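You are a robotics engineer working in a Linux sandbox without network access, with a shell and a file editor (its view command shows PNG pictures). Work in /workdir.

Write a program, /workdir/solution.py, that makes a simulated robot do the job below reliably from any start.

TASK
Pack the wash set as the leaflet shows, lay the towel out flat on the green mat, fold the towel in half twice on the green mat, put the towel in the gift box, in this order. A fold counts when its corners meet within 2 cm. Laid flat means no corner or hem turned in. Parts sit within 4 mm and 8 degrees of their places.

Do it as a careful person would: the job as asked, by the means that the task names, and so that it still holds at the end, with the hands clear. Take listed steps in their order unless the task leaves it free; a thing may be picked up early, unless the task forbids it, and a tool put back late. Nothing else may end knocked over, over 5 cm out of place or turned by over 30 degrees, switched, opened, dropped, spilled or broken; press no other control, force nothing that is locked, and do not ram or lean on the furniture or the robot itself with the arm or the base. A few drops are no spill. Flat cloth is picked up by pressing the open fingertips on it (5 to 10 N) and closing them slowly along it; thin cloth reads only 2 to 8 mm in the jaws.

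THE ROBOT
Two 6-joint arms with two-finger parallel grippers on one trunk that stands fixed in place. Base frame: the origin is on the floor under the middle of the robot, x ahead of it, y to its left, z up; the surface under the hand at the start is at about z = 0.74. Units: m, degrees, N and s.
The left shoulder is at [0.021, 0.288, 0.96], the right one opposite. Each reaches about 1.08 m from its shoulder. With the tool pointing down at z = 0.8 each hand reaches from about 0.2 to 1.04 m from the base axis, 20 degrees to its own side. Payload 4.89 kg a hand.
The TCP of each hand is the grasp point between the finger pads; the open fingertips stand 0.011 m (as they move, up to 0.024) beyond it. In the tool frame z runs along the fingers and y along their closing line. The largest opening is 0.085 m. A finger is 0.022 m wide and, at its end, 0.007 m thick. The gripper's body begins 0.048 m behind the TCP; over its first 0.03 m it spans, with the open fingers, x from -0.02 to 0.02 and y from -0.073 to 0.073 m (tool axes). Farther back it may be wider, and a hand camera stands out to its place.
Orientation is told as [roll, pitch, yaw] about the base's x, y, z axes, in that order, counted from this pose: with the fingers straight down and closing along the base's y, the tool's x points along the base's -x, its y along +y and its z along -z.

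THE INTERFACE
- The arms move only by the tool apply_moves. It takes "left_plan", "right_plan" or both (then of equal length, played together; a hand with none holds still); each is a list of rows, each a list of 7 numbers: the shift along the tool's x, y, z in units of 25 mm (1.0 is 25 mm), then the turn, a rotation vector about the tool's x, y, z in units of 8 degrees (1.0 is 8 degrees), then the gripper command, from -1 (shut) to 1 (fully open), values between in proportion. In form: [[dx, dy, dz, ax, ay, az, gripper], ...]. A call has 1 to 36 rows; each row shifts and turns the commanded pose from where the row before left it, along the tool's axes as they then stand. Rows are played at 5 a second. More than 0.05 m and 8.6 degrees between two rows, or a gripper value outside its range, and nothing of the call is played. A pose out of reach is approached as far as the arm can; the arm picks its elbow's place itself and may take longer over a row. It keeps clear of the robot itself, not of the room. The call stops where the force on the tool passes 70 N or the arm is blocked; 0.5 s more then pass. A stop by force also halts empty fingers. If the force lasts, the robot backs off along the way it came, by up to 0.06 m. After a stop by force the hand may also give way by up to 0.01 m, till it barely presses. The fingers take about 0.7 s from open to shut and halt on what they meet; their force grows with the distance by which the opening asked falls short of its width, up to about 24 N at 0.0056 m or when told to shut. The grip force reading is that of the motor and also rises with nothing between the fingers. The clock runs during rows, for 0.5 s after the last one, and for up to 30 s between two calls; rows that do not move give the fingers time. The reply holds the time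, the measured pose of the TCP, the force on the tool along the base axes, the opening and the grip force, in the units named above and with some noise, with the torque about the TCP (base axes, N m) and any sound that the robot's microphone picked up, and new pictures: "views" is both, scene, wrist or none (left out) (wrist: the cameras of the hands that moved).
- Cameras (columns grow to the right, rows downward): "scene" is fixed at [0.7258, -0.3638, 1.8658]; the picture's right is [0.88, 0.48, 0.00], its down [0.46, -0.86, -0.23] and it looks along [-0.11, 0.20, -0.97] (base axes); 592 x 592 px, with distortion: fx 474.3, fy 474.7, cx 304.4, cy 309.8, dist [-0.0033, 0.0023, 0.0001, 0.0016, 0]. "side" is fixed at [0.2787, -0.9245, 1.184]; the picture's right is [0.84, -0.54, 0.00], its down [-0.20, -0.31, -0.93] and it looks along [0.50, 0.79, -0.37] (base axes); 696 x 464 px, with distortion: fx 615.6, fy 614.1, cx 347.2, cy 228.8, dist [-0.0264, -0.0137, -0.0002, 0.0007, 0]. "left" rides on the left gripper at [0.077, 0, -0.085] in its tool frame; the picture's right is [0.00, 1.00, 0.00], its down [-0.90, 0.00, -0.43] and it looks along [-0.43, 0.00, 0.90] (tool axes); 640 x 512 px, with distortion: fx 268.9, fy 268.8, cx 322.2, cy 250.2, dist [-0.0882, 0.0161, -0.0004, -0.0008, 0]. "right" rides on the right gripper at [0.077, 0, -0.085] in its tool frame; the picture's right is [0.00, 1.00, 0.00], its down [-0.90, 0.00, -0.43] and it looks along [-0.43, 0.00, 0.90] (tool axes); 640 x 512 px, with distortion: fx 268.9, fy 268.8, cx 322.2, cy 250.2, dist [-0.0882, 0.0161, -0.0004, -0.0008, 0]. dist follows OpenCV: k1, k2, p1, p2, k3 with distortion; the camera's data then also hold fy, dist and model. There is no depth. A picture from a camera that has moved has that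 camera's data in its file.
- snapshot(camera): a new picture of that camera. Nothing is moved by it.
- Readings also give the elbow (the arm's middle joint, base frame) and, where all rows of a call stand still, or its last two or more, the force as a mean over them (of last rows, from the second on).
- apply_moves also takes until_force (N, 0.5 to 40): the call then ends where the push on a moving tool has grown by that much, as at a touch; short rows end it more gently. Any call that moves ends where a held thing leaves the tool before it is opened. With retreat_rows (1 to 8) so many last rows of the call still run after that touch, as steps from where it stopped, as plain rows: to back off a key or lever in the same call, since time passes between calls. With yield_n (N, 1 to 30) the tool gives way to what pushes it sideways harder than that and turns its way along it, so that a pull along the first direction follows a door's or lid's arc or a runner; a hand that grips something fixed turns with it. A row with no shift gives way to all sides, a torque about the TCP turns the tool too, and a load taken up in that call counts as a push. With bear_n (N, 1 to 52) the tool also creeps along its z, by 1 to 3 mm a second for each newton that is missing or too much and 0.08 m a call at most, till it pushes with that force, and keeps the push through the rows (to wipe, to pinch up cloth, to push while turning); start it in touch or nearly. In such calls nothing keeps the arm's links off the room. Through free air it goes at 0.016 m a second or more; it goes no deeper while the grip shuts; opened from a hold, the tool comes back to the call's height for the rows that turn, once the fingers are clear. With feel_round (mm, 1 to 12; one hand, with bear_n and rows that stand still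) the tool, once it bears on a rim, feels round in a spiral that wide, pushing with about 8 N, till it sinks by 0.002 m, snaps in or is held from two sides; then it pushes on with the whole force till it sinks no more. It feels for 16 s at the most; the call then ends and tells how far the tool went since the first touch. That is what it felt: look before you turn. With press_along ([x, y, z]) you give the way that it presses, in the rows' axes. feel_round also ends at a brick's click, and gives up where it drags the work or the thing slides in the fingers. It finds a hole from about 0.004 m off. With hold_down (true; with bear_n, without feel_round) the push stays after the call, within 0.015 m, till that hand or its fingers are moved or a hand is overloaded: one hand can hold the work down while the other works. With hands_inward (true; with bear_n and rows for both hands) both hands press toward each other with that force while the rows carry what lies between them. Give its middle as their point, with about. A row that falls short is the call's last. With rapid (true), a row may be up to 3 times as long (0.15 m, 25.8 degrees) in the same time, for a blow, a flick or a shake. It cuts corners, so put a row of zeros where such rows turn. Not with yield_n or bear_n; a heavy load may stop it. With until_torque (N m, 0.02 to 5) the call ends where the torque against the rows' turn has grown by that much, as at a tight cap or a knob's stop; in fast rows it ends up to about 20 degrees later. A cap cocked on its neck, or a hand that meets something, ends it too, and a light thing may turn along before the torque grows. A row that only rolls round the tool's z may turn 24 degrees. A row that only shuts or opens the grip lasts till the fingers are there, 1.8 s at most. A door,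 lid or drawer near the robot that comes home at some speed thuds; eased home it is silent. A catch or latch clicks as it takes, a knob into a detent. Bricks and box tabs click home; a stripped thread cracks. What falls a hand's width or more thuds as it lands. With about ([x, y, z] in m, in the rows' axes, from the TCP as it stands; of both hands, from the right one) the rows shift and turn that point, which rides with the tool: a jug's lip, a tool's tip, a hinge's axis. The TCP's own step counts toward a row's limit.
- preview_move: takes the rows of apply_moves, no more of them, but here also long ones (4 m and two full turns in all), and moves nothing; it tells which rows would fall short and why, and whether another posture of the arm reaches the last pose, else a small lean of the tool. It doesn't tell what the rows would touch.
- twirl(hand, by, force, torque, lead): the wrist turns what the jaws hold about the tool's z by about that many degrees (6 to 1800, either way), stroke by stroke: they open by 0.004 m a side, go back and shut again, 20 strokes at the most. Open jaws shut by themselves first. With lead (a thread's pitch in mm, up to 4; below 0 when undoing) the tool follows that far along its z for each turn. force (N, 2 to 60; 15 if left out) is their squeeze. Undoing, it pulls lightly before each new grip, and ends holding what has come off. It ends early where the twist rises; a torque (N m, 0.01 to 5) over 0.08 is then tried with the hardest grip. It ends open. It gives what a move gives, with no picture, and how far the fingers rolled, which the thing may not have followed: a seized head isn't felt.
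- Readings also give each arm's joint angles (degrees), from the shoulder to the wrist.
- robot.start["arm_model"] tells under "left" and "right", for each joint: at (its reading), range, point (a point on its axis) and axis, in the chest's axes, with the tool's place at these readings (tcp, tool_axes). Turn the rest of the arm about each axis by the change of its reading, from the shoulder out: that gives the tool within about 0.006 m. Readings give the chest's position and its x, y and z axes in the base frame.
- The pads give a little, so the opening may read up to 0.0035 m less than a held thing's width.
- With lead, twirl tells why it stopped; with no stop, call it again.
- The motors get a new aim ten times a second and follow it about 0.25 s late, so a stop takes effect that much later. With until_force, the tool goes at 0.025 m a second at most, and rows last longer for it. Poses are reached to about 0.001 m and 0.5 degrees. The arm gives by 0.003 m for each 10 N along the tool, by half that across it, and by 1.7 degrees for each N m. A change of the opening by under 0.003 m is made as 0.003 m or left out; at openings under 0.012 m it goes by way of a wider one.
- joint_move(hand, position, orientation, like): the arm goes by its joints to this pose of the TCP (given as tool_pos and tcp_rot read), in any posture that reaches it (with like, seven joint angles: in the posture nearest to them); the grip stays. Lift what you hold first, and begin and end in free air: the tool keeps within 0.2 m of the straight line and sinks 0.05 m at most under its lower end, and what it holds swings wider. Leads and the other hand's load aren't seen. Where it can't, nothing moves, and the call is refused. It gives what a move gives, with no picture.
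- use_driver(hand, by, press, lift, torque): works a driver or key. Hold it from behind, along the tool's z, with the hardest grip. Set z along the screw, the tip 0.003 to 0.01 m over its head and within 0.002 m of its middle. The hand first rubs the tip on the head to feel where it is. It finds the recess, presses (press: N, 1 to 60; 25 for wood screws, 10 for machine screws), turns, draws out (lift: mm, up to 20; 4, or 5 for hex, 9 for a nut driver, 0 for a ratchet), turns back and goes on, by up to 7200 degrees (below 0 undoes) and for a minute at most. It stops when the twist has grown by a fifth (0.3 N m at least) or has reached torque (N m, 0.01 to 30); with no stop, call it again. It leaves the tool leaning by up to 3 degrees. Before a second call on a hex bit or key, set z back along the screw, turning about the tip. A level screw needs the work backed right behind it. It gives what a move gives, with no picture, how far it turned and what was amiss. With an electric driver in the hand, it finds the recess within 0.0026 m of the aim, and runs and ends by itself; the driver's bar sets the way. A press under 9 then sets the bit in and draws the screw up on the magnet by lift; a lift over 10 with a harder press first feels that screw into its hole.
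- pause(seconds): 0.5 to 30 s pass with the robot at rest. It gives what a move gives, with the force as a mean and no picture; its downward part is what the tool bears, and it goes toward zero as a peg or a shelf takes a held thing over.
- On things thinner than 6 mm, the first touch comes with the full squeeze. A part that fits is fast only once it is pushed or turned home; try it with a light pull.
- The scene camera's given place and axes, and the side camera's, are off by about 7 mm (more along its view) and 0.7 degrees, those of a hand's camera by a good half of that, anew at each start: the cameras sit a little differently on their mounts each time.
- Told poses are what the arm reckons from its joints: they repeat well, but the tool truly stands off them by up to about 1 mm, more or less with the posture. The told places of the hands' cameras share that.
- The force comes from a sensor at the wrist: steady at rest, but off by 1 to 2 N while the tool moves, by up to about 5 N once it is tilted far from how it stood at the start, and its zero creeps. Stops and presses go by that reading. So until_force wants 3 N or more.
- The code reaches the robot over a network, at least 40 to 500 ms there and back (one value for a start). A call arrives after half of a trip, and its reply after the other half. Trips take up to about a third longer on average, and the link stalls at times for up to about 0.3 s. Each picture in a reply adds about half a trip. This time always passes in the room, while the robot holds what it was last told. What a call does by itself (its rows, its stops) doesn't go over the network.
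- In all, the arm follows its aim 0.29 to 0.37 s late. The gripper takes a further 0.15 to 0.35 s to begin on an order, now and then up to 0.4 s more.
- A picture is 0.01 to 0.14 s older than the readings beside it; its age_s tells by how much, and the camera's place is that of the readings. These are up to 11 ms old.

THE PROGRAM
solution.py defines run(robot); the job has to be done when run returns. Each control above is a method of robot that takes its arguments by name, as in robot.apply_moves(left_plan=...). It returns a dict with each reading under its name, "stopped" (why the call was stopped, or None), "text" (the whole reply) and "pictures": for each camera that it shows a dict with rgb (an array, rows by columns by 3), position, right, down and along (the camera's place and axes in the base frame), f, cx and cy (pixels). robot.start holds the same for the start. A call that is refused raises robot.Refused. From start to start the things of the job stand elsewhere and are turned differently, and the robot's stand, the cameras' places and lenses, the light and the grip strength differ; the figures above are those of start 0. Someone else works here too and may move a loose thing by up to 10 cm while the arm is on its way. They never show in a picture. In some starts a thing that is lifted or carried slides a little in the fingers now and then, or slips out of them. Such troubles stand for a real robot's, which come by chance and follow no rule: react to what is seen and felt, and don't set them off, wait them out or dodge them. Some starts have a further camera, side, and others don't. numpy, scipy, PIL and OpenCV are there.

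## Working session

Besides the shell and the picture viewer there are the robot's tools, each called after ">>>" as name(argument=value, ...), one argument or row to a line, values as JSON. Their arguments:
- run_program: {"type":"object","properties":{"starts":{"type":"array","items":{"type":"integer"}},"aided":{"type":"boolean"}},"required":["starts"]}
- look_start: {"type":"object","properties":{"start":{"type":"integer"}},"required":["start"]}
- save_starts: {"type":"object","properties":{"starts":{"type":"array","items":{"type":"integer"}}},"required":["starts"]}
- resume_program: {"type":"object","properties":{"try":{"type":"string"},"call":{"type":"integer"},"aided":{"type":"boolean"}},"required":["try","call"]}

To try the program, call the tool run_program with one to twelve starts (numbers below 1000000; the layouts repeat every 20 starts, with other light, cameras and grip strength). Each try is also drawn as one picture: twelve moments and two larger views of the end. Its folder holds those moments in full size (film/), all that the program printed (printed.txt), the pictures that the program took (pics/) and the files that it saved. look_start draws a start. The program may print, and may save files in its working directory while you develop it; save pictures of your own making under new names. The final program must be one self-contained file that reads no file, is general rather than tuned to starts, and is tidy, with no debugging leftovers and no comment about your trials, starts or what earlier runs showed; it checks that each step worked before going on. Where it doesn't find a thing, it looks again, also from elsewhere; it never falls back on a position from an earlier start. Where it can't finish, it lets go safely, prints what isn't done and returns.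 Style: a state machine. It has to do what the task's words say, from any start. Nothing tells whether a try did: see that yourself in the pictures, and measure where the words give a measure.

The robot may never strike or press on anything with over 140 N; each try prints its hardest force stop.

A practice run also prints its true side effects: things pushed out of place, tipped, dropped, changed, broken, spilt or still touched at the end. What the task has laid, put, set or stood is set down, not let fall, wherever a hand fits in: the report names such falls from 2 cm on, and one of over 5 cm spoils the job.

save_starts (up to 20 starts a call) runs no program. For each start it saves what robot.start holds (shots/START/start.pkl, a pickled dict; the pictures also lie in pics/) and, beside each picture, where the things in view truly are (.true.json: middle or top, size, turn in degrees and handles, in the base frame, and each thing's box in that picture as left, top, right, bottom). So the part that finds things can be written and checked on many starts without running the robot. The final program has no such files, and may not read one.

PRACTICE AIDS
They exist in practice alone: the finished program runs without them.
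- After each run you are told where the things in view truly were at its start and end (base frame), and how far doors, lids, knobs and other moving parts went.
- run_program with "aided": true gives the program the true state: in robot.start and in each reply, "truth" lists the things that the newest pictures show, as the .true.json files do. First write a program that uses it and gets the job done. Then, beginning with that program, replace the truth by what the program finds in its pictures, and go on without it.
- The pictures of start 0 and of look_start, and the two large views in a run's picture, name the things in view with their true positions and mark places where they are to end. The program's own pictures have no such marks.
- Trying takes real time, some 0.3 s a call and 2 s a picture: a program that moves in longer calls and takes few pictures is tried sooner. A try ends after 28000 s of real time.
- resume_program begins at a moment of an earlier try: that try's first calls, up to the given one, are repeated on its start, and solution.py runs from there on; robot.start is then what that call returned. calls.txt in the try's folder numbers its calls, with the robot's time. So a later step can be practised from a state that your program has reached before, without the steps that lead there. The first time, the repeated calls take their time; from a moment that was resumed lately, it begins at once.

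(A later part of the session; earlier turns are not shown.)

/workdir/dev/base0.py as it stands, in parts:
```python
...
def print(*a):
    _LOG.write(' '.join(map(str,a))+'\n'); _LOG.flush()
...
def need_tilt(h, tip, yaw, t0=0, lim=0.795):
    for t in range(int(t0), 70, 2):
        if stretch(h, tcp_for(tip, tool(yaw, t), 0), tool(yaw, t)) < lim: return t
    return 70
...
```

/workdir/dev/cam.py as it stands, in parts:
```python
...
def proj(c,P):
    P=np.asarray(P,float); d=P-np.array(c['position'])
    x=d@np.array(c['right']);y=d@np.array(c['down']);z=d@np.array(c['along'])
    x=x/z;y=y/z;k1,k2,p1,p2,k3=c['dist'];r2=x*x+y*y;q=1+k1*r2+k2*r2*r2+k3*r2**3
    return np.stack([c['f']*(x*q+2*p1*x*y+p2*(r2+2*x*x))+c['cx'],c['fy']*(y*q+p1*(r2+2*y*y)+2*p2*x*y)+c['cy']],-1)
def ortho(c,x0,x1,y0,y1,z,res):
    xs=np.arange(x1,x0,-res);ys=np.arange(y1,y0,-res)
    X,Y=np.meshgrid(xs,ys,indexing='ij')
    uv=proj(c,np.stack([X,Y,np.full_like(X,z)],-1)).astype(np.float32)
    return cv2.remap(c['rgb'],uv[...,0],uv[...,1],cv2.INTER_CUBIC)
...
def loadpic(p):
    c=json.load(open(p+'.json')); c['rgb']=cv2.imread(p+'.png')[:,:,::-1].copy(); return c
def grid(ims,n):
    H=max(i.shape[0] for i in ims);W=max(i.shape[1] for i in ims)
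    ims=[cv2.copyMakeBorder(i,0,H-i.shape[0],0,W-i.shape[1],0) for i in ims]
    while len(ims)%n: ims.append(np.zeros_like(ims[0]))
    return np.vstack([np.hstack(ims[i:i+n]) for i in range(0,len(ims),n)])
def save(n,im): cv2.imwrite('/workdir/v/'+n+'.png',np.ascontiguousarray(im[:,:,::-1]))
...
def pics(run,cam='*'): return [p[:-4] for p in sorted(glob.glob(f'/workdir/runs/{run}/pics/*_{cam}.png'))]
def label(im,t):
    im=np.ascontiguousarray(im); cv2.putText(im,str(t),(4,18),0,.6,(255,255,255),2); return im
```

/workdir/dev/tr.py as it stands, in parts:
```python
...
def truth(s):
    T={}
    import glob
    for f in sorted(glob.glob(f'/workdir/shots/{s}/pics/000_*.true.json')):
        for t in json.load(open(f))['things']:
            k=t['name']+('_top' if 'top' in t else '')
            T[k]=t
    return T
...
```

```bash
cd /workdir; cat dev/cam.py dev/tr.py dev/seq.py dev/mk.py; cat runs/007_start6/log.txt | head -60; echo ------; cat runs/007_start2/log.txt | tail -20
```

```text
import numpy as np,cv2,pickle,json
def proj(c,P):
    P=np.asarray(P,float); d=P-np.array(c['position'])
    x=d@np.array(c['right']);y=d@np.array(c['down']);z=d@np.array(c['along'])
    x=x/z;y=y/z;k1,k2,p1,p2,k3=c['dist'];r2=x*x+y*y;q=1+k1*r2+k2*r2*r2+k3*r2**3
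    return np.stack([c['f']*(x*q+2*p1*x*y+p2*(r2+2*x*x))+c['cx'],c['fy']*(y*q+p1*(r2+2*y*y)+2*p2*x*y)+c['cy']],-1)
def ortho(c,x0,x1,y0,y1,z,res):
    xs=np.arange(x1,x0,-res);ys=np.arange(y1,y0,-res)
    X,Y=np.meshgrid(xs,ys,indexing='ij')
    uv=proj(c,np.stack([X,Y,np.full_like(X,z)],-1)).astype(np.float32)
    return cv2.remap(c['rgb'],uv[...,0],uv[...,1],cv2.INTER_CUBIC)
def start(s): return pickle.load(open(f'/workdir/shots/{s}/start.pkl','rb'))
def loadpic(p):
    c=json.load(open(p+'.json')); c['rgb']=cv2.imread(p+'.png')[:,:,::-1].copy(); return c
def grid(ims,n):
    H=max(i.shape[0] for i in ims);W=max(i.shape[1] for i in ims)
    ims=[cv2.copyMakeBorder(i,0,H-i.shape[0],0,W-i.shape[1],0) for i in ims]
    while len(ims)%n: ims.append(np.zeros_like(ims[0]))
    return np.vstack([np.hstack(ims[i:i+n]) for i in range(0,len(ims),n)])
def save(n,im): cv2.imwrite('/workdir/v/'+n+'.png',np.ascontiguousarray(im[:,:,::-1]))
import glob,os,re
def pics(run,cam='*'): return [p[:-4] for p in sorted(glob.glob(f'/workdir/runs/{run}/pics/*_{cam}.png'))]
def label(im,t):
    im=np.ascontiguousarray(im); cv2.putText(im,str(t),(4,18),0,.6,(255,255,255),2); return im
import json,pickle,numpy as np
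def truth(s):
    T={}
    import glob
    for f in sorted(glob.glob(f'/workdir/shots/{s}/pics/000_*.true.json')):
        for t in json.load(open(f))['things']:
            k=t['name']+('_top' if 'top' in t else '')
            T[k]=t
    return T
if __name__=='__main__':
  for s in range(20):
    T=truth(s); d=pickle.load(open(f'/workdir/shots/{s}/start.pkl','rb'))
    print(s,'chest',d['chest position'],d['chest axes'][0],'L',d['left_tool_pos'],d['left_tcp_rot'],'R',d['right_tool_pos'],d['right_tcp_rot'])
    print('   box',T['gift box']['centre'],T['gift box']['yaw'],T['gift box']['size'],'mat',T['green mat_top']['top'],T['green mat_top']['size'],T['green mat_top']['yaw'],'towel',T['towel']['centre'],T['towel']['lies_open'])
    print('   ',' '.join(f"{k.split()[-2][:5]}{k.split()[-1][:3]}({v['centre'][0]:.2f},{v['centre'][1]:.2f},{v['yaw']:.0f})" for k,v in T.items() if 'tilt' in v and k!='gift box'))
import sys
from cam import *
from tr import truth
run=sys.argv[1]; ims=[]; n=int(sys.argv[2]) if len(sys.argv)>2 else 5
for d in sorted(glob.glob(f'/workdir/runs/{run}_start*'),key=lambda d:int(d.split('start')[1])):
  s=int(d.split('start')[1]); m=truth(s%20)['green mat_top']['top']; row=[]
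  for p in pics(os.path.basename(d),'left')[1:]:
    c=loadpic(p)
    if c['position'][2]>1.05: row.append(label(ortho(c,m[0]-.23,m[0]+.2,m[1]-.21,m[1]+.24,0.745,0.0022),s))
  row=row[-n:]
  ims+=row+[np.zeros((10,10,3),np.uint8)]*(n-len(row))
save('a',grid(ims,2*n))
import sys,pickle
starts=eval(sys.argv[2]); nv=int(sys.argv[3])
V={round(pickle.load(open(f'/workdir/shots/{s}/start.pkl','rb'))['pictures']['scene']['f'],1):i%nv for i,s in enumerate(starts)}
open('/workdir/solution.py','w').write(open('/workdir/dev/base0.py').read()+f'\nVARS={V}\n'+''.join(open('/workdir/dev/'+f).read() for f in sys.argv[1].split(',')))
var 1
[] t=2.8 real=4 r p=[0.4195, -0.5503, 1.08] r=[0.2, -0.2, 0.0] F=[-0.3, 0.3, 0.1] gap=0.0852 gf=0.1 
[above] t=5.7 real=9 l p=[0.7551, 0.3692, 0.7685] r=[3.0, 0.2, -25.6] F=[-0.3, -0.2, 0.3] gap=0.0449 gf=0.1 
[pinch] t=16.6 real=79 l p=[0.7556, 0.3696, 0.7687] r=[3.2, -0.4, -25.6] F=[0.3, 0.0, 6.2] gap=0.0052 gf=8.9 
GAP 0.045 [0.0052]
[drag] t=20.0 real=103 l p=[0.8284, 0.0698, 0.7707] r=[0.0, 0.1, 9.6] F=[-0.4, -0.1, 0.9] gap=0.0048 gf=8.1 
[rel] t=22.7 real=114 l p=[0.8295, 0.0695, 0.8493] r=[0.3, 0.5, 10.1] F=[-0.1, -0.2, 0.1] gap=0.0449 gf=0.0 
[] t=26.3 real=120 l p=[0.7502, 0.3554, 1.0] r=[-0.1, -0.3, -0.1] F=[0.1, -0.5, 0.0] gap=0.0852 gf=0.2 r p=[0.4999, -0.3515, 1.0498] r=[0.0, 0.0, 0.0] F=[-0.2, 0.4, 0.6] gap=0.0852 gf=0.0 
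[over] t=28.2 real=124 l p=[0.8601, 0.2649, 1.0491] r=[0.0, 0.3, -0.1] F=[-0.3, -0.3, 0.0] gap=0.0852 gf=0.0 
   corners ([[0.853, 0.423, 0.747], [0.854, 0.312, 0.745], [0.833, 0.043, 0.745], [0.683, 0.248, 0.744]], 0.68)
[above] t=33.8 real=137 l p=[0.6729, 0.2035, 0.7693] r=[-3.4, -0.2, 49.2] F=[0.1, -0.2, 2.4] gap=0.0452 gf=0.1 r p=[0.8315, 0.0698, 0.7699] r=[3.3, -1.8, 49.2] F=[-0.5, 0.1, 0.2] gap=0.0452 gf=0.1 
[pinch] t=42.9 real=200 r p=[0.8295, 0.0723, 0.7692] r=[3.7, -2.2, 49.3] F=[-3.2, 4.2, 7.8] gap=0.0044 gf=43.3 l p=[0.6747, 0.2019, 0.7697] r=[-3.5, -0.2, 49.3] F=[2.4, -3.3, 6.9] gap=0.0064 gf=11.3 
GAP 0.045 [0.0044, 0.0064]
[far] t=46.8 real=229 l p=[0.9958, 0.2898, 1.0869] r=[0.1, -27.7, -0.1] F=[-0.6, -1.3, 1.1] gap=0.0056 gf=7.9 r p=[0.9505, 0.1213, 1.0793] r=[-0.6, -62.9, 0.5] F=[1.4, -1.7, 0.1] gap=0.004 gf=43.8 
[laid] t=48.2 real=237 l p=[0.997, 0.2884, 1.0695] r=[-0.1, -26.9, 0.2] F=[-0.5, -0.7, 1.1] gap=0.0056 gf=8.1 r p=[0.9549, 0.1196, 1.0721] r=[-0.3, -63.8, 0.5] F=[0.9, -1.9, -0.3] gap=0.004 gf=43.9 
[rel] t=50.5 real=249 l p=[0.9964, 0.2883, 1.1012] r=[-0.1, -26.9, 0.1] F=[-0.4, -1.2, 0.6] gap=0.0456 gf=0.0 r p=[0.9527, 0.1185, 1.0875] r=[-0.3, -63.8, 0.7] F=[1.5, -2.1, 0.1] gap=0.0452 gf=0.1 
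[] t=55.2 real=255 l p=[0.7502, 0.3543, 1.0003] r=[0.2, -0.1, 0.0] F=[-0.1, 0.0, -0.1] gap=0.0848 gf=0.0 r p=[0.4993, -0.3493, 1.0484] r=[-0.1, -0.6, 0.1] F=[0.1, -0.1, 0.3] gap=0.0832 gf=0.1 
[over] t=57.0 real=259 l p=[0.8599, 0.2648, 1.0498] r=[-0.1, 0.0, 0.0] F=[-0.3, -0.3, -0.4] gap=0.0848 gf=0.2 
   corners ([[1.032, 0.34, 0.747], [0.993, 0.097, 0.745], [1.009, 0.11, 0.782], [0.94, 0.375, 0.745]], 0.35)
[above] t=61.8 real=267 l p=[0.9599, 0.3513, 0.8662] r=[-3.0, -2.1, 18.7] F=[0.0, -0.5, 0.5] gap=0.0488 gf=0.0 r p=[0.9858, 0.1353, 0.8611] r=[9.4, -65.3, 10.0] F=[1.1, -2.2, 0.4] gap=0.0488 gf=0.1 
[pinch] t=63.5 real=270 r p=[0.9858, 0.135, 0.8611] r=[9.6, -65.6, 9.9] F=[1.1, -2.6, 0.0] gap=0.0449 gf=0.0 l p=[0.9602, 0.3514, 0.8629] r=[-3.0, -2.1, 18.7] F=[-0.3, -0.5, 0.7] gap=0.0449 gf=0.2 
GAP 0.045 [0.0449, 0.0449]
[far] t=65.4 real=273 l p=[0.9636, 0.35, 0.859] r=[-3.1, -2.5, 18.7] F=[-0.2, -0.2, 0.4] gap=0.0 gf=32.3 r p=[0.9857, 0.1348, 0.8606] r=[9.5, -65.5, 10.0] F=[1.0, -2.7, 0.5] gap=0.0 gf=35.0 
[laid] t=67.1 real=277 l p=[0.9798, 0.3161, 0.9552] r=[-2.9, -14.2, 9.9] F=[-0.5, -0.3, 0.6] gap=0.0 gf=32.1 r p=[0.9838, 0.1309, 0.9297] r=[5.8, -67.1, 6.0] F=[1.4, -2.7, -0.2] gap=0.0 gf=35.7 
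[rel] t=70.0 real=282 l p=[0.9789, 0.316, 1.0349] r=[-2.9, -14.2, 9.9] F=[-0.5, -0.1, 0.8] gap=0.0456 gf=0.0 r p=[0.983, 0.1299, 1.0098] r=[5.9, -67.2, 6.0] F=[1.0, -2.2, 0.5] gap=0.0452 gf=0.0 
[] t=74.8 real=289 l p=[0.7507, 0.3554, 0.9996] r=[-0.1, -0.2, -0.1] F=[0.1, -0.7, -0.1] gap=0.0836 gf=0.0 r p=[0.5001, -0.3488, 1.0479] r=[0.3, -0.3, 0.2] F=[0.0, 0.6, 0.7] gap=0.0832 gf=0.1 
[over] t=76.7 real=294 l p=[0.8597, 0.2641, 1.0495] r=[0.2, 0.1, -0.1] F=[0.1, 0.1, 0.0] gap=0.0836 gf=0.1 
   corners ([[1.032, 0.34, 0.747], [0.993, 0.097, 0.745], [1.009, 0.11, 0.782], [0.94, 0.375, 0.745]], 0.35)
[above] t=82.4 real=302 l p=[0.9657, 0.3567, 0.8569] r=[-3.4, -2.1, 20.1] F=[-0.4, -0.4, 0.2] gap=0.0449 gf=0.2 r p=[0.9852, 0.1362, 0.8652] r=[9.3, -66.0, 9.9] F=[0.8, -2.7, 0.1] gap=0.0439 gf=0.1 
[pinch] t=83.5 real=305 r p=[0.9852, 0.1362, 0.8652] r=[9.3, -66.0, 9.9] F=[0.8, -2.5, 0.3] gap=0.0439 gf=0.0 l p=[0.9657, 0.3567, 0.8539] r=[-3.4, -2.1, 20.1] F=[-0.3, 0.0, 0.7] gap=0.0449 gf=0.1 
GAP 0.045 [0.0439, 0.0449]
[far] t=85.4 real=309 l p=[0.9682, 0.3545, 0.8504] r=[-3.4, -2.6, 20.1] F=[-0.5, -0.1, 0.0] gap=0.0 gf=32.4 r p=[0.9852, 0.1362, 0.865] r=[9.3, -66.0, 9.9] F=[0.9, -2.4, 0.2] gap=0.0 gf=34.7 
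[laid] t=87.1 real=313 l p=[0.9821, 0.3181, 0.9516] r=[-3.1, -14.7, 10.4] F=[-0.6, -0.8, 0.4] gap=0.0 gf=31.9 r p=[0.9834, 0.1312, 0.9319] r=[5.9, -67.2, 6.3] F=[1.2, -2.8, -0.2] gap=0.0 gf=34.1 
[rel] t=90.2 real=317 l p=[0.9825, 0.3179, 1.0319] r=[-2.7, -14.7, 10.3] F=[-0.5, -1.0, 0.3] gap=0.0452 gf=0.1 r p=[0.9828, 0.1311, 1.012] r=[5.9, -67.6, 6.3] F=[0.6, -2.2, 0.1] gap=0.0445 gf=0.0 
[] t=95.1 real=325 l p=[0.7501, 0.3543, 0.9999] r=[0.1, 0.0, 0.2] F=[0.3, -0.2, 0.3] gap=0.0852 gf=0.1 r p=[0.4973, -0.3479, 1.0502] r=[0.1, 0.1, -0.3] F=[0.0, -0.1, 0.9] gap=0.0836 gf=0.0 
[over] t=97.0 real=329 l p=[0.8595, 0.2654, 1.0497] r=[-0.2, 0.1, -0.3] F=[-0.9, 0.2, -0.1] gap=0.0852 gf=0.1 
   corners ([[1.032, 0.34, 0.747], [0.993, 0.097, 0.745], [1.009, 0.11, 0.782], [0.94, 0.375, 0.745]], 0.35)
[above] t=101.8 real=337 l p=[0.9525, 0.3456, 0.8784] r=[-2.8, -2.1, 16.4] F=[-0.1, -0.3, 1.0] gap=0.0452 gf=0.1 r p=[0.9622, 0.0796, 0.8793] r=[7.9, -61.4, 8.7] F=[0.6, -2.7, 0.8] gap=0.0476 gf=0.1 stopped in row 19 (right hand): the arm was blocked (forearm on something outside); the commanded pose is now the measured one
[pinch] t=106.3 real=347 r p=[0.9932, 0.089, 0.8803] r=[8.5, -62.8, 8.1] F=[0.0, -2.5, -0.1] gap=0.0 gf=31.9 l p=[0.9545, 0.3445, 0.8314] r=[-2.8, -2.1, 16.4] F=[-0.1, -0.2, 0.5] gap=0.0 gf=31.9 
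GAP 0.045 [0.0, 0.0]
[rel] t=109.0 real=352 l p=[0.9545, 0.344, 0.9101] r=[-2.8, -2.1, 16.4] F=[-0.1, 0.0, -0.5] gap=0.0445 gf=0.0 r p=[0.993, 0.0892, 0.9426] r=[7.4, -61.7, 9.1] F=[0.7, -2.8, 0.1] gap=0.0445 gf=0.0 
------
[over] t=88.7 real=379 l p=[0.8097, 0.2156, 1.05] r=[-0.1, 0.0, 0.0] F=[-0.5, -0.4, 0.3] gap=0.0828 gf=0.1 
   corners ([[0.964, 0.303, 0.747], [0.996, 0.018, 0.745], [0.71, -0.018, 0.745], [0.677, 0.276, 0.745]], 0.98)
[above] t=95.1 real=393 l p=[0.9451, 0.2795, 0.7689] r=[-3.0, 0.0, -38.5] F=[-0.1, -0.9, 0.5] gap=0.0446 gf=0.0 r p=[0.9628, 0.0423, 0.7713] r=[3.9, -32.1, 49.3] F=[0.6, 0.1, 1.0] gap=0.0443 gf=0.2 
[pinch] t=104.2 real=450 r p=[0.9647, 0.0468, 0.7703] r=[4.0, -32.2, 49.3] F=[-0.1, 1.8, 9.5] gap=0.0043 gf=32.5 l p=[0.945, 0.2782, 0.7698] r=[-3.1, -0.3, -38.4] F=[-2.1, -2.5, 6.7] gap=0.0043 gf=4.3 
GAP 0.045 [0.0043, 0.0043]
[fold] t=106.0 real=464 l p=[0.9111, 0.2643, 0.8225] r=[1.0, -5.0, -38.6] F=[-0.7, -0.1, -1.0] gap=0.0 gf=26.9 r p=[0.9217, 0.0417, 0.8173] r=[-1.9, -31.8, 51.1] F=[1.3, 0.9, -0.3] gap=0.0043 gf=32.9 stopped in row 4 (left hand): the held thing left the tool; the commanded pose is now the measured one
   corners ([[0.981, 0.285, 0.747], [0.934, 0.039, 0.771], [0.716, -0.018, 0.745], [0.686, 0.276, 0.745]], 0.91)
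[rel] t=109.7 real=478 l p=[0.8613, 0.2585, 0.9024] r=[1.0, -5.0, -38.6] F=[-0.8, -0.6, -0.8] gap=0.022 gf=0.1 r p=[0.8718, 0.0355, 0.8967] r=[-1.8, -31.7, 51.1] F=[0.8, 0.0, 0.5] gap=0.0223 gf=0.1 
[] t=112.4 real=483 l p=[0.8305, 0.2586, 0.963] r=[0.3, -0.2, 0.1] F=[-1.5, -0.3, 0.3] gap=0.022 gf=0.1 r p=[0.8414, 0.0342, 0.9528] r=[1.0, -2.4, 3.1] F=[0.5, 0.0, 0.5] gap=0.0223 gf=0.0 
[] t=117.2 real=489 l p=[0.7006, 0.3046, 0.9997] r=[-0.3, -0.1, 0.1] F=[-0.6, -0.2, 0.1] gap=0.0853 gf=0.0 r p=[0.5012, -0.349, 1.0515] r=[-0.2, 0.2, 0.1] F=[0.2, 0.9, 0.3] gap=0.085 gf=0.0 
[over] t=118.9 real=494 l p=[0.8101, 0.2145, 1.0502] r=[0.0, 0.0, 0.1] F=[-1.3, -0.6, -0.7] gap=0.0853 gf=0.1 
   corners ([[0.979, 0.289, 0.747], [0.988, 0.002, 0.746], [0.716, -0.018, 0.745], [0.686, 0.276, 0.745]], 0.97)
[above] t=121.8 real=498 l p=[0.831, 0.2708, 0.7705] r=[-6.7, 0.3, -0.2] F=[-1.5, -0.1, 0.4] gap=0.0497 gf=0.2 
[pinch] t=132.3 real=537 l p=[0.8309, 0.2698, 0.7697] r=[-7.0, 0.0, -0.1] F=[0.2, -1.7, 7.1] gap=0.0076 gf=15.2 
GAP 0.05 [0.0076]
[fold2] t=136.6 real=552 l p=[0.8306, 0.0444, 0.7924] r=[0.0, 0.0, -0.1] F=[-0.7, -0.6, -0.5] gap=0.0068 gf=13.6 
[rel] t=140.8 real=564 l p=[0.8309, -0.0157, 0.8824] r=[0.0, 0.0, -0.1] F=[-1.2, -0.8, -0.2] gap=0.0349 gf=0.0 
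[] t=144.6 real=568 l p=[0.7017, 0.3051, 1.0006] r=[0.3, 0.4, -0.3] F=[-0.6, -0.4, -0.3] gap=0.0853 gf=0.1 r p=[0.4989, -0.3509, 1.0503] r=[0.0, -0.3, 0.1] F=[0.5, 0.9, -0.2] gap=0.085 gf=0.0 
[over] t=147.2 real=571 l p=[0.81, 0.2164, 1.0519] r=[-0.2, -0.2, 0.2] F=[-1.5, -0.4, -0.2] gap=0.0853 gf=0.0 
   corners ([[0.857, 0.131, 0.762], [0.998, 0.016, 0.747], [0.708, 0.0, 0.745], [0.825, 0.11, 0.758]], 0.47)
```

```bash
cd /workdir; sed -n 1,40p runs/007_start6/calls.txt | cut -c1-330; ls runs/007_start6 runs/007_start6/film
```

```text
1 2.8 s apply_moves
2 5.7 s apply_moves
3 16.6 s apply_moves
4 20.0 s apply_moves
5 22.7 s apply_moves
6 26.3 s apply_moves
7 28.2 s apply_moves
8 33.8 s apply_moves
9 42.9 s apply_moves
10 46.8 s apply_moves
11 48.2 s apply_moves
12 50.5 s apply_moves
13 55.2 s apply_moves
14 57.0 s apply_moves
15 61.8 s apply_moves
16 63.5 s apply_moves
17 65.4 s apply_moves
18 67.1 s apply_moves
19 70.0 s apply_moves
20 74.8 s apply_moves
21 76.7 s apply_moves
22 82.4 s apply_moves
23 83.5 s apply_moves
24 85.4 s apply_moves
25 87.1 s apply_moves
26 90.2 s apply_moves
27 95.1 s apply_moves
28 97.0 s apply_moves
29 101.8 s apply_moves
30 106.3 s apply_moves
31 109.0 s apply_moves
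runs/007_start6:
calls.txt
film
film.png
log.txt
pics
printed.txt
solution.py

runs/007_start6/film:
00_0s.png
01_6s.png
02_23s.png
03_28s.png
04_43s.png
05_48s.png
06_62s.png
07_67s.png
08_82s.png
09_90s.png
10_106s.png
11_109s.png
```

View /workdir/runs/007_start6/film.png

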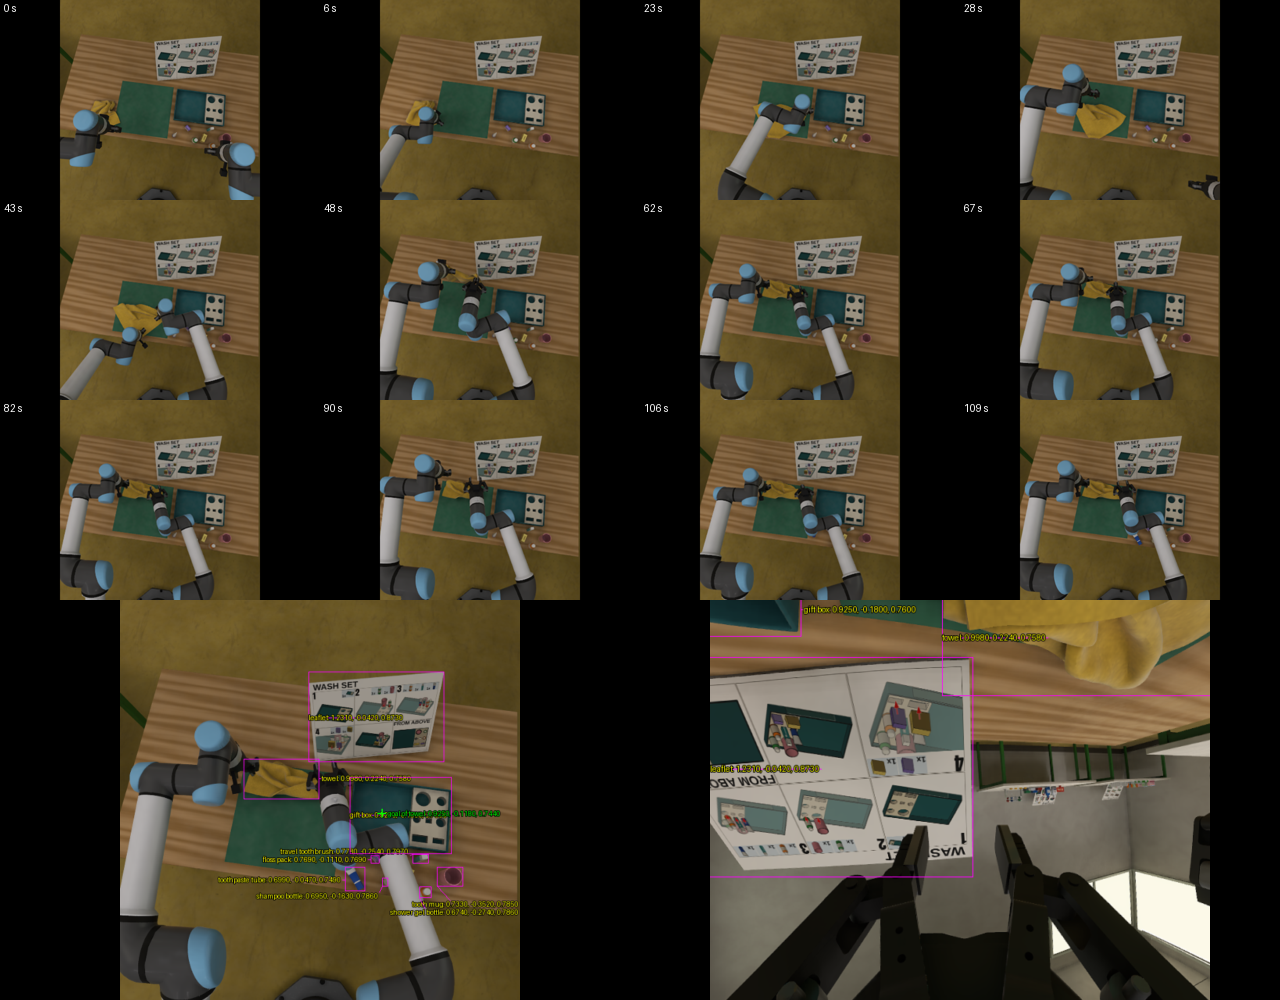

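```bash
cd /workdir/dev; cat > /tmp/r.py <<'E'
import sys; sys.path.insert(0,'/workdir/dev')
import builtins; P=builtins.print
import os; os.chdir('/tmp')
exec(open('/workdir/dev/base0.py').read())
from tr import truth
for s in range(20):
    T=truth(s); m=T['green mat_top']['top']
    xf=m[0]-0.185+0.012+0.29
    r=[need_tilt(h,[xf,m[1]+dy,0.745],0,lim=0.805) for h,dy in (('right',-0.13),('left',0.13),('left',-0.13))]
    P(s,m[:2],'far-right by R, far-left by L, far-right by L',r,'heap',T['towel']['centre'][:2],'c2',T['towel']['own_corners'][2])
E
python3 /tmp/r.py
```

```text
0 [0.77, 0.105] far-right by R, far-left by L, far-right by L [2, 0, 8] heap [0.763, 0.457] c2 [0.751, 0.326, 0.743]
1 [0.72, 0.105] far-right by R, far-left by L, far-right by L [0, 0, 0] heap [0.742, 0.375] c2 [0.681, 0.243, 0.745]
2 [0.82, 0.155] far-right by R, far-left by L, far-right by L [20, 0, 12] heap [0.803, 0.422] c2 [0.729, 0.309, 0.745]
3 [0.67, 0.205] far-right by R, far-left by L, far-right by L [0, 0, 0] heap [0.605, 0.449] c2 [0.535, 0.32, 0.745]
4 [0.82, 0.105] far-right by R, far-left by L, far-right by L [12, 0, 20] heap [0.801, 0.359] c2 [0.7, 0.261, 0.745]
5 [0.82, 0.105] far-right by R, far-left by L, far-right by L [12, 0, 20] heap [0.786, 0.403] c2 [0.737, 0.278, 0.745]
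6 [0.87, 0.205] far-right by R, far-left by L, far-right by L [70, 4, 20] heap [0.81, 0.483] c2 [0.746, 0.35, 0.745]
7 [0.77, 0.205] far-right by R, far-left by L, far-right by L [14, 0, 0] heap [0.784, 0.524] c2 [0.785, 0.388, 0.745]
8 [0.87, 0.055] far-right by R, far-left by L, far-right by L [20, 10, 70] heap [0.915, 0.367] c2 [0.829, 0.259, 0.743]
9 [0.77, 0.055] far-right by R, far-left by L, far-right by L [0, 0, 14] heap [0.742, 0.357] c2 [0.687, 0.219, 0.745]
10 [0.67, 0.005] far-right by R, far-left by L, far-right by L [0, 0, 0] heap [0.699, 0.331] c2 [0.693, 0.193, 0.745]
11 [0.87, 0.055] far-right by R, far-left by L, far-right by L [20, 10, 70] heap [0.841, 0.357] c2 [0.768, 0.228, 0.745]
12 [0.67, 0.055] far-right by R, far-left by L, far-right by L [0, 0, 0] heap [0.652, 0.308] c2 [0.589, 0.168, 0.745]
13 [0.77, 0.105] far-right by R, far-left by L, far-right by L [2, 0, 8] heap [0.709, 0.383] c2 [0.686, 0.24, 0.745]
14 [0.82, 0.005] far-right by R, far-left by L, far-right by L [4, 2, 40] heap [0.852, 0.294] c2 [0.781, 0.162, 0.745]
15 [0.87, 0.055] far-right by R, far-left by L, far-right by L [20, 10, 70] heap [0.806, 0.359] c2 [0.777, 0.223, 0.745]
16 [0.67, 0.105] far-right by R, far-left by L, far-right by L [0, 0, 0] heap [0.685, 0.378] c2 [0.677, 0.244, 0.745]
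17 [0.82, 0.205] far-right by R, far-left by L, far-right by L [28, 0, 8] heap [0.831, 0.468] c2 [0.821, 0.318, 0.745]
18 [0.72, 0.105] far-right by R, far-left by L, far-right by L [0, 0, 0] heap [0.742, 0.356] c2 [0.664, 0.226, 0.745]
19 [0.82, 0.105] far-right by R, far-left by L, far-right by L [12, 0, 20] heap [0.875, 0.393] c2 [0.8, 0.292, 0.745]
```

```bash
cd /workdir/dev; python3 seq.py 007 5; tail -c 600 ../runs/007_start6/printed.txt
```

```text
(no output)
```

View /workdir/v/a.png

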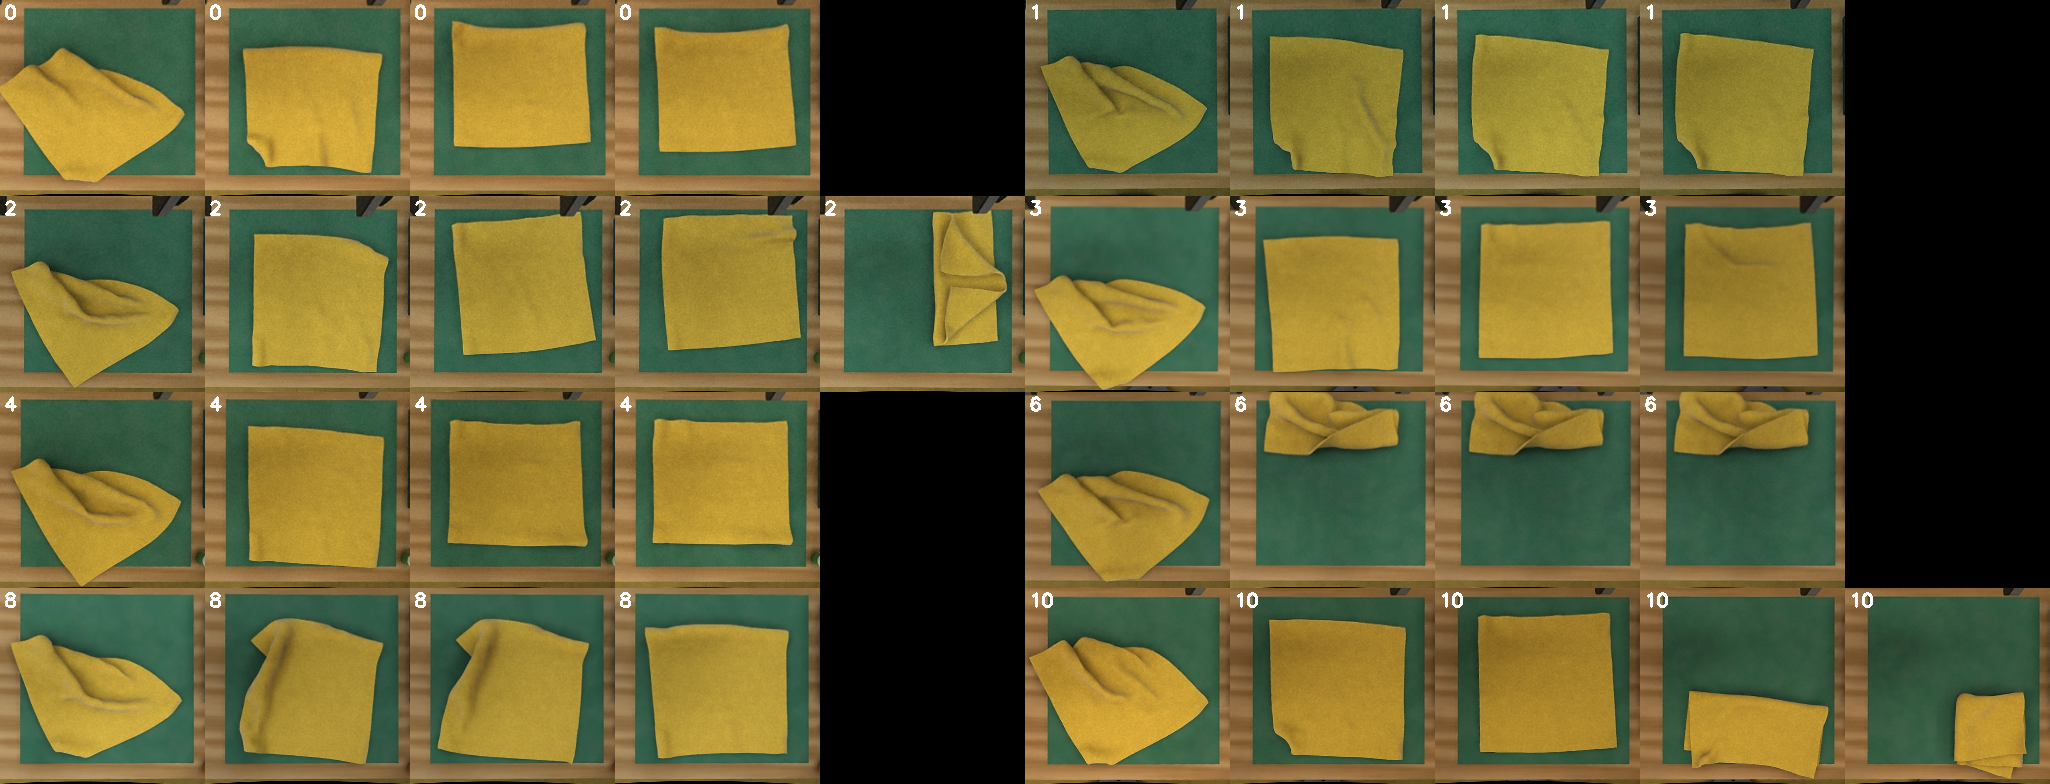

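```bash
cd /workdir/dev
python3 - <<'E'
from cam import *
from tr import truth
T=truth(0); 
for k,v in T.items(): print(k,{a:b for a,b in v.items() if a not in('name','box')})
P=pics('002_start0','right'); ims=[]
for p in P:
    c=loadpic(p); print(p[-9:],np.round(c['position'],3),np.round(c['along'],2))
    ims.append(label(c['rgb'],p[-9:]))
save('a',grid(ims[1:7],3))
E
```

```text
tooth mug {'centre': [0.62, -0.503, 0.785], 'size': [0.058, 0.057, 0.09], 'yaw': -72.0, 'tilt': 0, 'foot_top_z': [0.74, 0.83]}
shampoo bottle {'centre': [0.649, -0.417, 0.786], 'size': [0.032, 0.032, 0.092], 'yaw': 130.0, 'tilt': 0, 'foot_top_z': [0.74, 0.832]}
shower gel bottle {'centre': [0.771, -0.551, 0.786], 'size': [0.032, 0.032, 0.092], 'yaw': -139.0, 'tilt': 0, 'foot_top_z': [0.74, 0.832]}
toothpaste tube {'centre': [0.59, -0.313, 0.793], 'size': [0.037, 0.025, 0.106], 'yaw': 129.0, 'tilt': 0, 'foot_top_z': [0.74, 0.846]}
travel toothbrush {'centre': [0.639, -0.353, 0.797], 'size': [0.02, 0.016, 0.115], 'yaw': -66.0, 'tilt': 0, 'foot_top_z': [0.74, 0.855]}
guest soap {'centre': [0.636, -0.257, 0.773], 'size': [0.051, 0.023, 0.066], 'yaw': 0.0, 'tilt': 0, 'foot_top_z': [0.74, 0.806]}
floss pack {'centre': [0.585, -0.167, 0.769], 'size': [0.037, 0.017, 0.058], 'yaw': 69.0, 'tilt': 0, 'foot_top_z': [0.74, 0.798]}
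towel {'centre': [0.763, 0.457, 0.759], 'corners': [[0.854, 0.427, 0.764], [0.803, 0.536, 0.753], [0.649, 0.524, 0.754], [0.751, 0.326, 0.743]], 'top_z': 0.796, 'own_corners': [[0.733, 0.541, 0.745], [0.813, 0.446, 0.742], [0.751, 0.326, 0.743], [0.667, 0.498, 0.744]], 'lies_open': 0.35}
green mat_top {'top': [0.77, 0.105, 0.742], 'size': [0.38, 0.37], 'yaw': -90.0}
gift box_top {'top': [0.825, -0.218, 0.744], 'size': [0.204, 0.208], 'yaw': -90.0}
gift box {'centre': [0.825, -0.28, 0.76], 'size': [0.34, 0.22, 0.04], 'yaw': -90.0, 'tilt': 0, 'foot_top_z': [0.74, 0.78]}
000_right [ 0.46  -0.258  1.168] [ 0.43 -0.   -0.9 ]
001_right [ 0.749 -0.385  0.964] [ 0.43 -0.   -0.9 ]
002_right [ 0.825 -0.461  0.963] [ 0.    0.43 -0.9 ]
004_right [ 0.825 -0.307  0.964] [ 0.   -0.43 -0.9 ]
006_right [ 0.548 -0.384  1.003] [ 0.43 -0.   -0.9 ]
007_right [ 0.548 -0.255  1.004] [ 0.43 -0.   -0.9 ]
```

View /workdir/v/a.png

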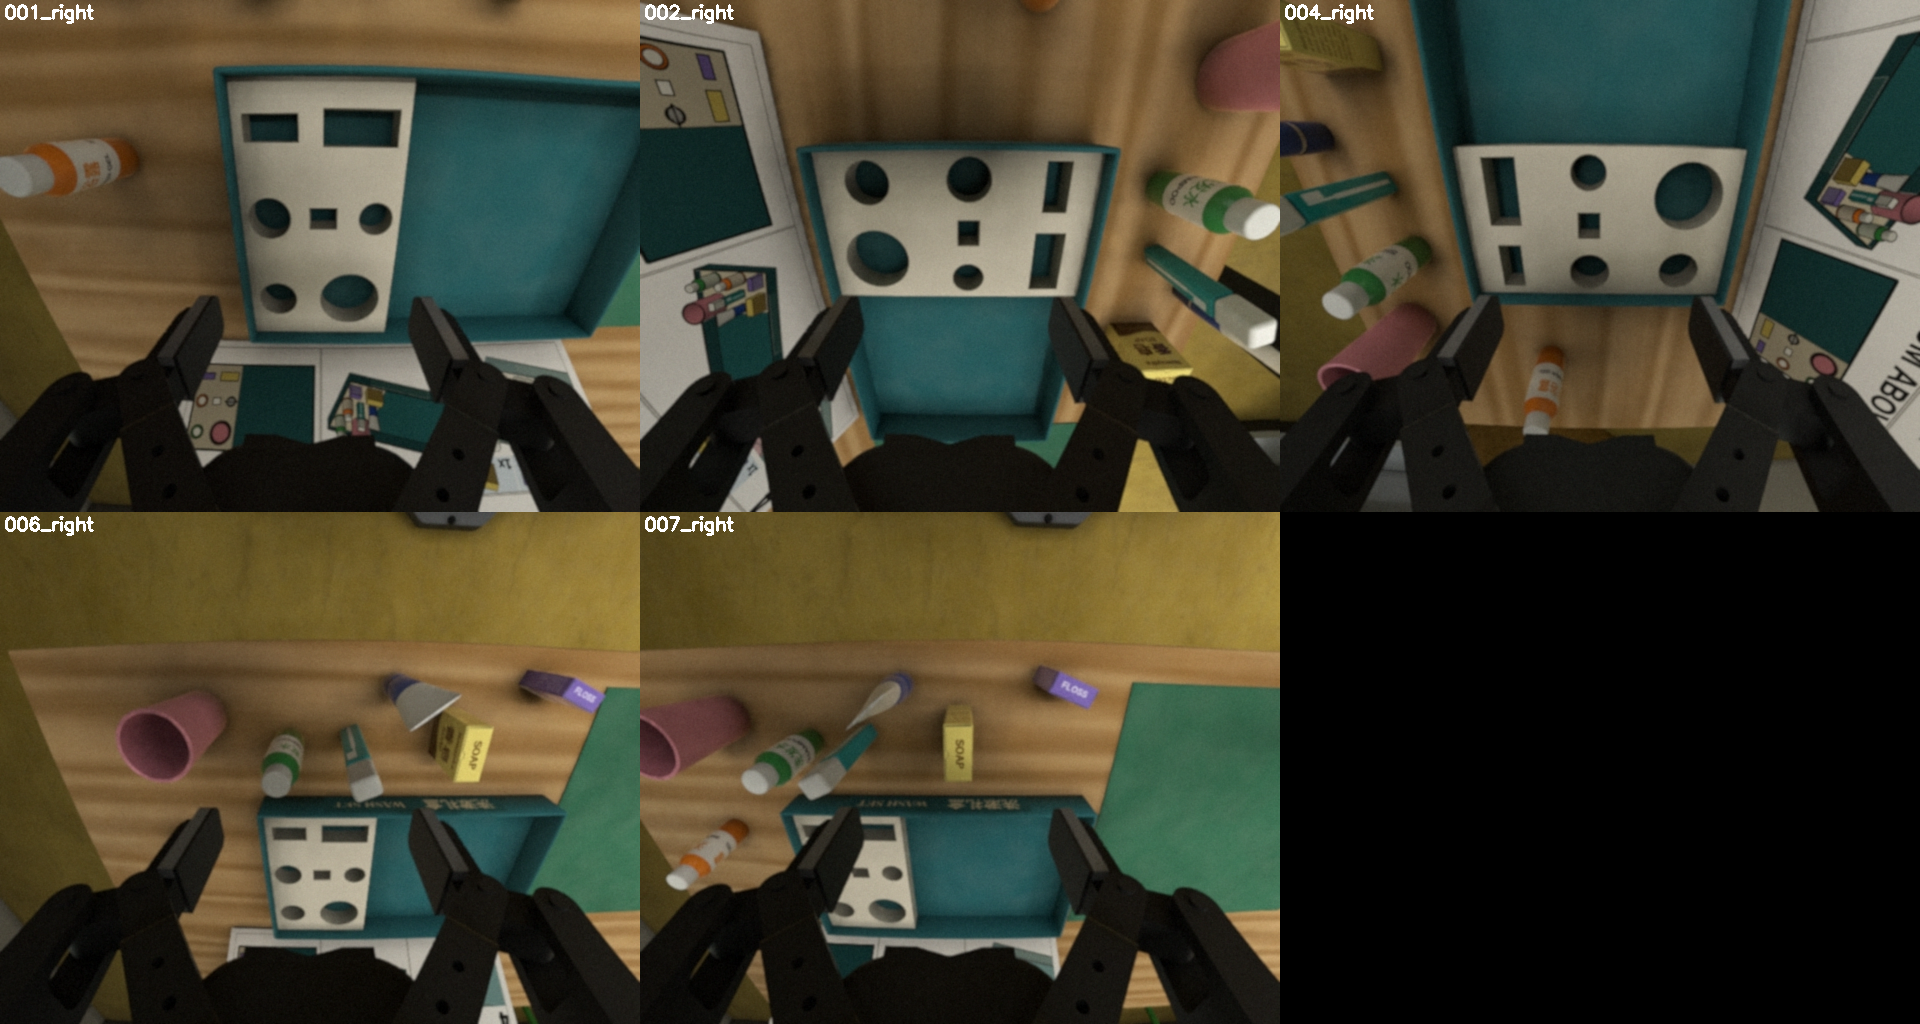

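```bash
cd /workdir/dev; cat > meas.py <<'E'
from cam import *
from scipy.optimize import least_squares
from scipy.spatial.transform import Rotation as Ro
from scipy.ndimage import map_coordinates
P=[loadpic('/workdir/runs/002_start0/pics/%s_right'%k) for k in ('001','002','004')]
ims=[ortho(c,0.70,0.95,-0.47,-0.30,0.768,0.0004) for c in P]
save('a',grid(ims,3))
E
python3 meas.py
```

```text
(no output)
```

View /workdir/v/a.png

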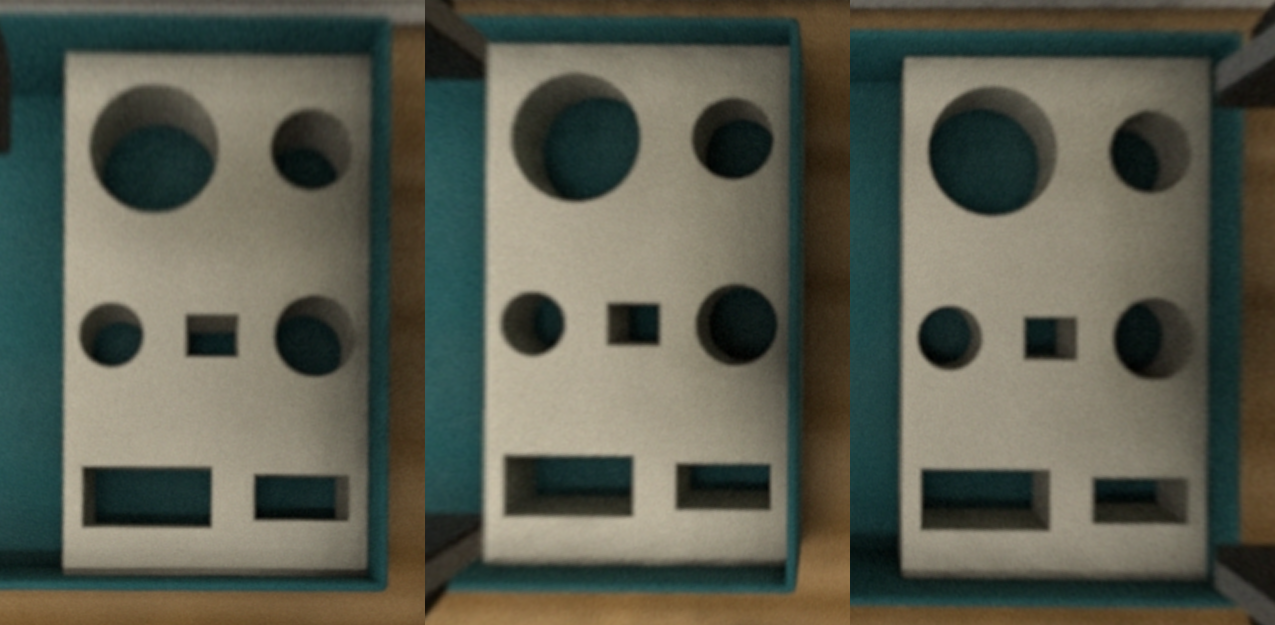

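```bash
cd /workdir/dev; cat > meas.py <<'E'
from cam import *
from scipy.optimize import least_squares
from scipy.spatial.transform import Rotation as Ro
from scipy.ndimage import map_coordinates,gaussian_filter1d
P=[loadpic('/workdir/runs/002_start0/pics/%s_right'%k) for k in ('001','002','004','006')]
def fixed(c,f):
    R=np.array([c['right'],c['down'],c['along']]).T; d=dict(c)
    d['position']=np.array(c['position'])+R@f[:3]; R=R@Ro.from_rotvec(f[3:]).as_matrix()
    d['right'],d['down'],d['along']=R.T; return d
def back(c,uv,z):
    K=np.array([[c['f'],0,c['cx']],[0,c['fy'],c['cy']],[0,0,1]])
    n=cv2.undistortPointsIter(uv.reshape(-1,1,2).astype(float),K,np.array(c['dist']),None,None,(3,30,1e-9))[:,0]
    d=n[:,:1]*np.array(c['right'])+n[:,1:]*np.array(c['down'])+np.array(c['along'])
    p=np.array(c['position']); return p+d*((z-p[2])/d[:,2])[:,None]
G=[[.891,-.362,.0255],[.890,-.4245,.016],[.816,-.3445,.0125],[.816,-.3848,.0103,.0083][:2]+[.0083,.0103],[.816,-.426,.016],[.751,-.359,.0118,.0256],[.751,-.4206,.0089,.0187]]
def rim(g):
    if len(g)==3:
        a=np.linspace(0,2*np.pi,32,endpoint=False); N=np.c_[np.cos(a),np.sin(a)]; return g[:2]+N*g[2],N
    Q=[];N=[]
    for n in ((1,0),(-1,0),(0,1),(0,-1)):
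        for t in np.linspace(-.7,.7,7):
            Q.append(g[:2]+(np.array(n)+t*np.array(n[::-1]))*g[2:]);N.append(n)
    return np.array(Q),np.array(N,float)
def un(x):
    o=[];i=8
    for g in G: o.append(x[i:i+len(g)]);i+=len(g)
    return o
x=np.r_[np.zeros(6),0.768,0,np.concatenate(G)]
def world(q,x):
    c,s=np.cos(x[7]),np.sin(x[7]); o=np.array([.825,-.385]); return (q-o)@np.array([[c,s],[-s,c]])+o
def local(q,x):
    c,s=np.cos(x[7]),np.sin(x[7]); o=np.array([.825,-.385]); return (q-o)@np.array([[c,-s],[s,c]])+o
for rng in (.006,.004,.003,.002,.002):
    obs=[]
    for k,c in enumerate(P):
        d=fixed(c,x[:6]); I=c['rgb'].astype(float).mean(2)
        for j,g in enumerate(un(x)):
            Q,N=rim(g); s=np.linspace(-rng,rng,41)
            W=world(Q[:,None]+N[:,None]*s[:,None],x); uv=proj(d,np.dstack([W,np.full(W.shape[:2],x[6])]))
            pr=gaussian_filter1d(map_coordinates(I,[uv[...,1],uv[...,0]],order=3),0.0005/(s[1]-s[0]),axis=1,order=1,mode='nearest')
            i=pr.argmax(1); obs.append((k,j,uv[np.arange(len(i)),i],N))
    def res(x):
        o=[];g=un(x);D=[fixed(c,x[:6]) for c in P]
        for k,j,uv,N in obs:
            q=local(back(D[k],uv,x[6])[:,:2],x)-g[j][:2]
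            o.append(np.linalg.norm(q,axis=1)-g[j][2] if len(g[j])==3 else (q*N).sum(1)-abs(N)@g[j][2:])
        return np.r_[np.concatenate(o)*1000,x[:3]/.003*.3,x[3:6]/.005*.3]
    r=least_squares(res,x,loss='soft_l1',f_scale=.3,x_scale=.001); x=r.x
    print(rng,np.median(abs(r.fun)),np.round(x[:3]*1000,2),np.round(np.degrees(x[3:6]),2),x[6],np.degrees(x[7]))
for g in un(x): print(np.round((g[:2]-[.825,-.28])*1000,2),np.round(g[2:]*2000,2))
J=r.jac; print('sd',np.round(np.sqrt(np.diag(np.linalg.inv(J.T@J)))[:12]*.3*1000,2))
np.save('/tmp/fix0.npy',x[:6])
ims=[ortho(fixed(c,x[:6]),0.70,0.95,-0.47,-0.30,x[6],0.0004) for c in P]
save('a',grid(ims,4))
E
python3 meas.py
```

```text
0.006 0.14473541622790198 [2.89 0.35 0.18] [ 0.08  0.04 -0.39] 0.7641396935614889 0.11754315058890215
0.004 0.16410460001985672 [2.89 0.3  0.28] [ 0.06  0.04 -0.39] 0.7642013314142357 0.05588589650346525
0.003 0.14250344763523312 [2.86 0.32 0.23] [ 0.06  0.05 -0.39] 0.7642828709189333 0.042721992485277915
0.002 0.10776468098689512 [2.91 0.26 0.34] [ 0.06  0.03 -0.39] 0.7641383848774213 0.025322810409939455
0.002 0.10457487528518772 [2.89 0.27 0.32] [ 0.06  0.04 -0.39] 0.7641611507054725 0.03106301381600682
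[ 68.52 -77.7 ] [52.17]
[  68.47 -141.79] [32.74]
[ -7.58 -60.67] [25.72]
[  -7.55 -101.66] [16.74 20.94]
[  -7.56 -143.65] [32.72]
[-73.55 -75.63] [24.32 52.27]
[ -73.51 -138.64] [18.3  38.35]
sd [0.15 1.3  2.71 0.35 0.62 0.47 3.01 2.61 0.09 0.19 0.04 0.11]
```

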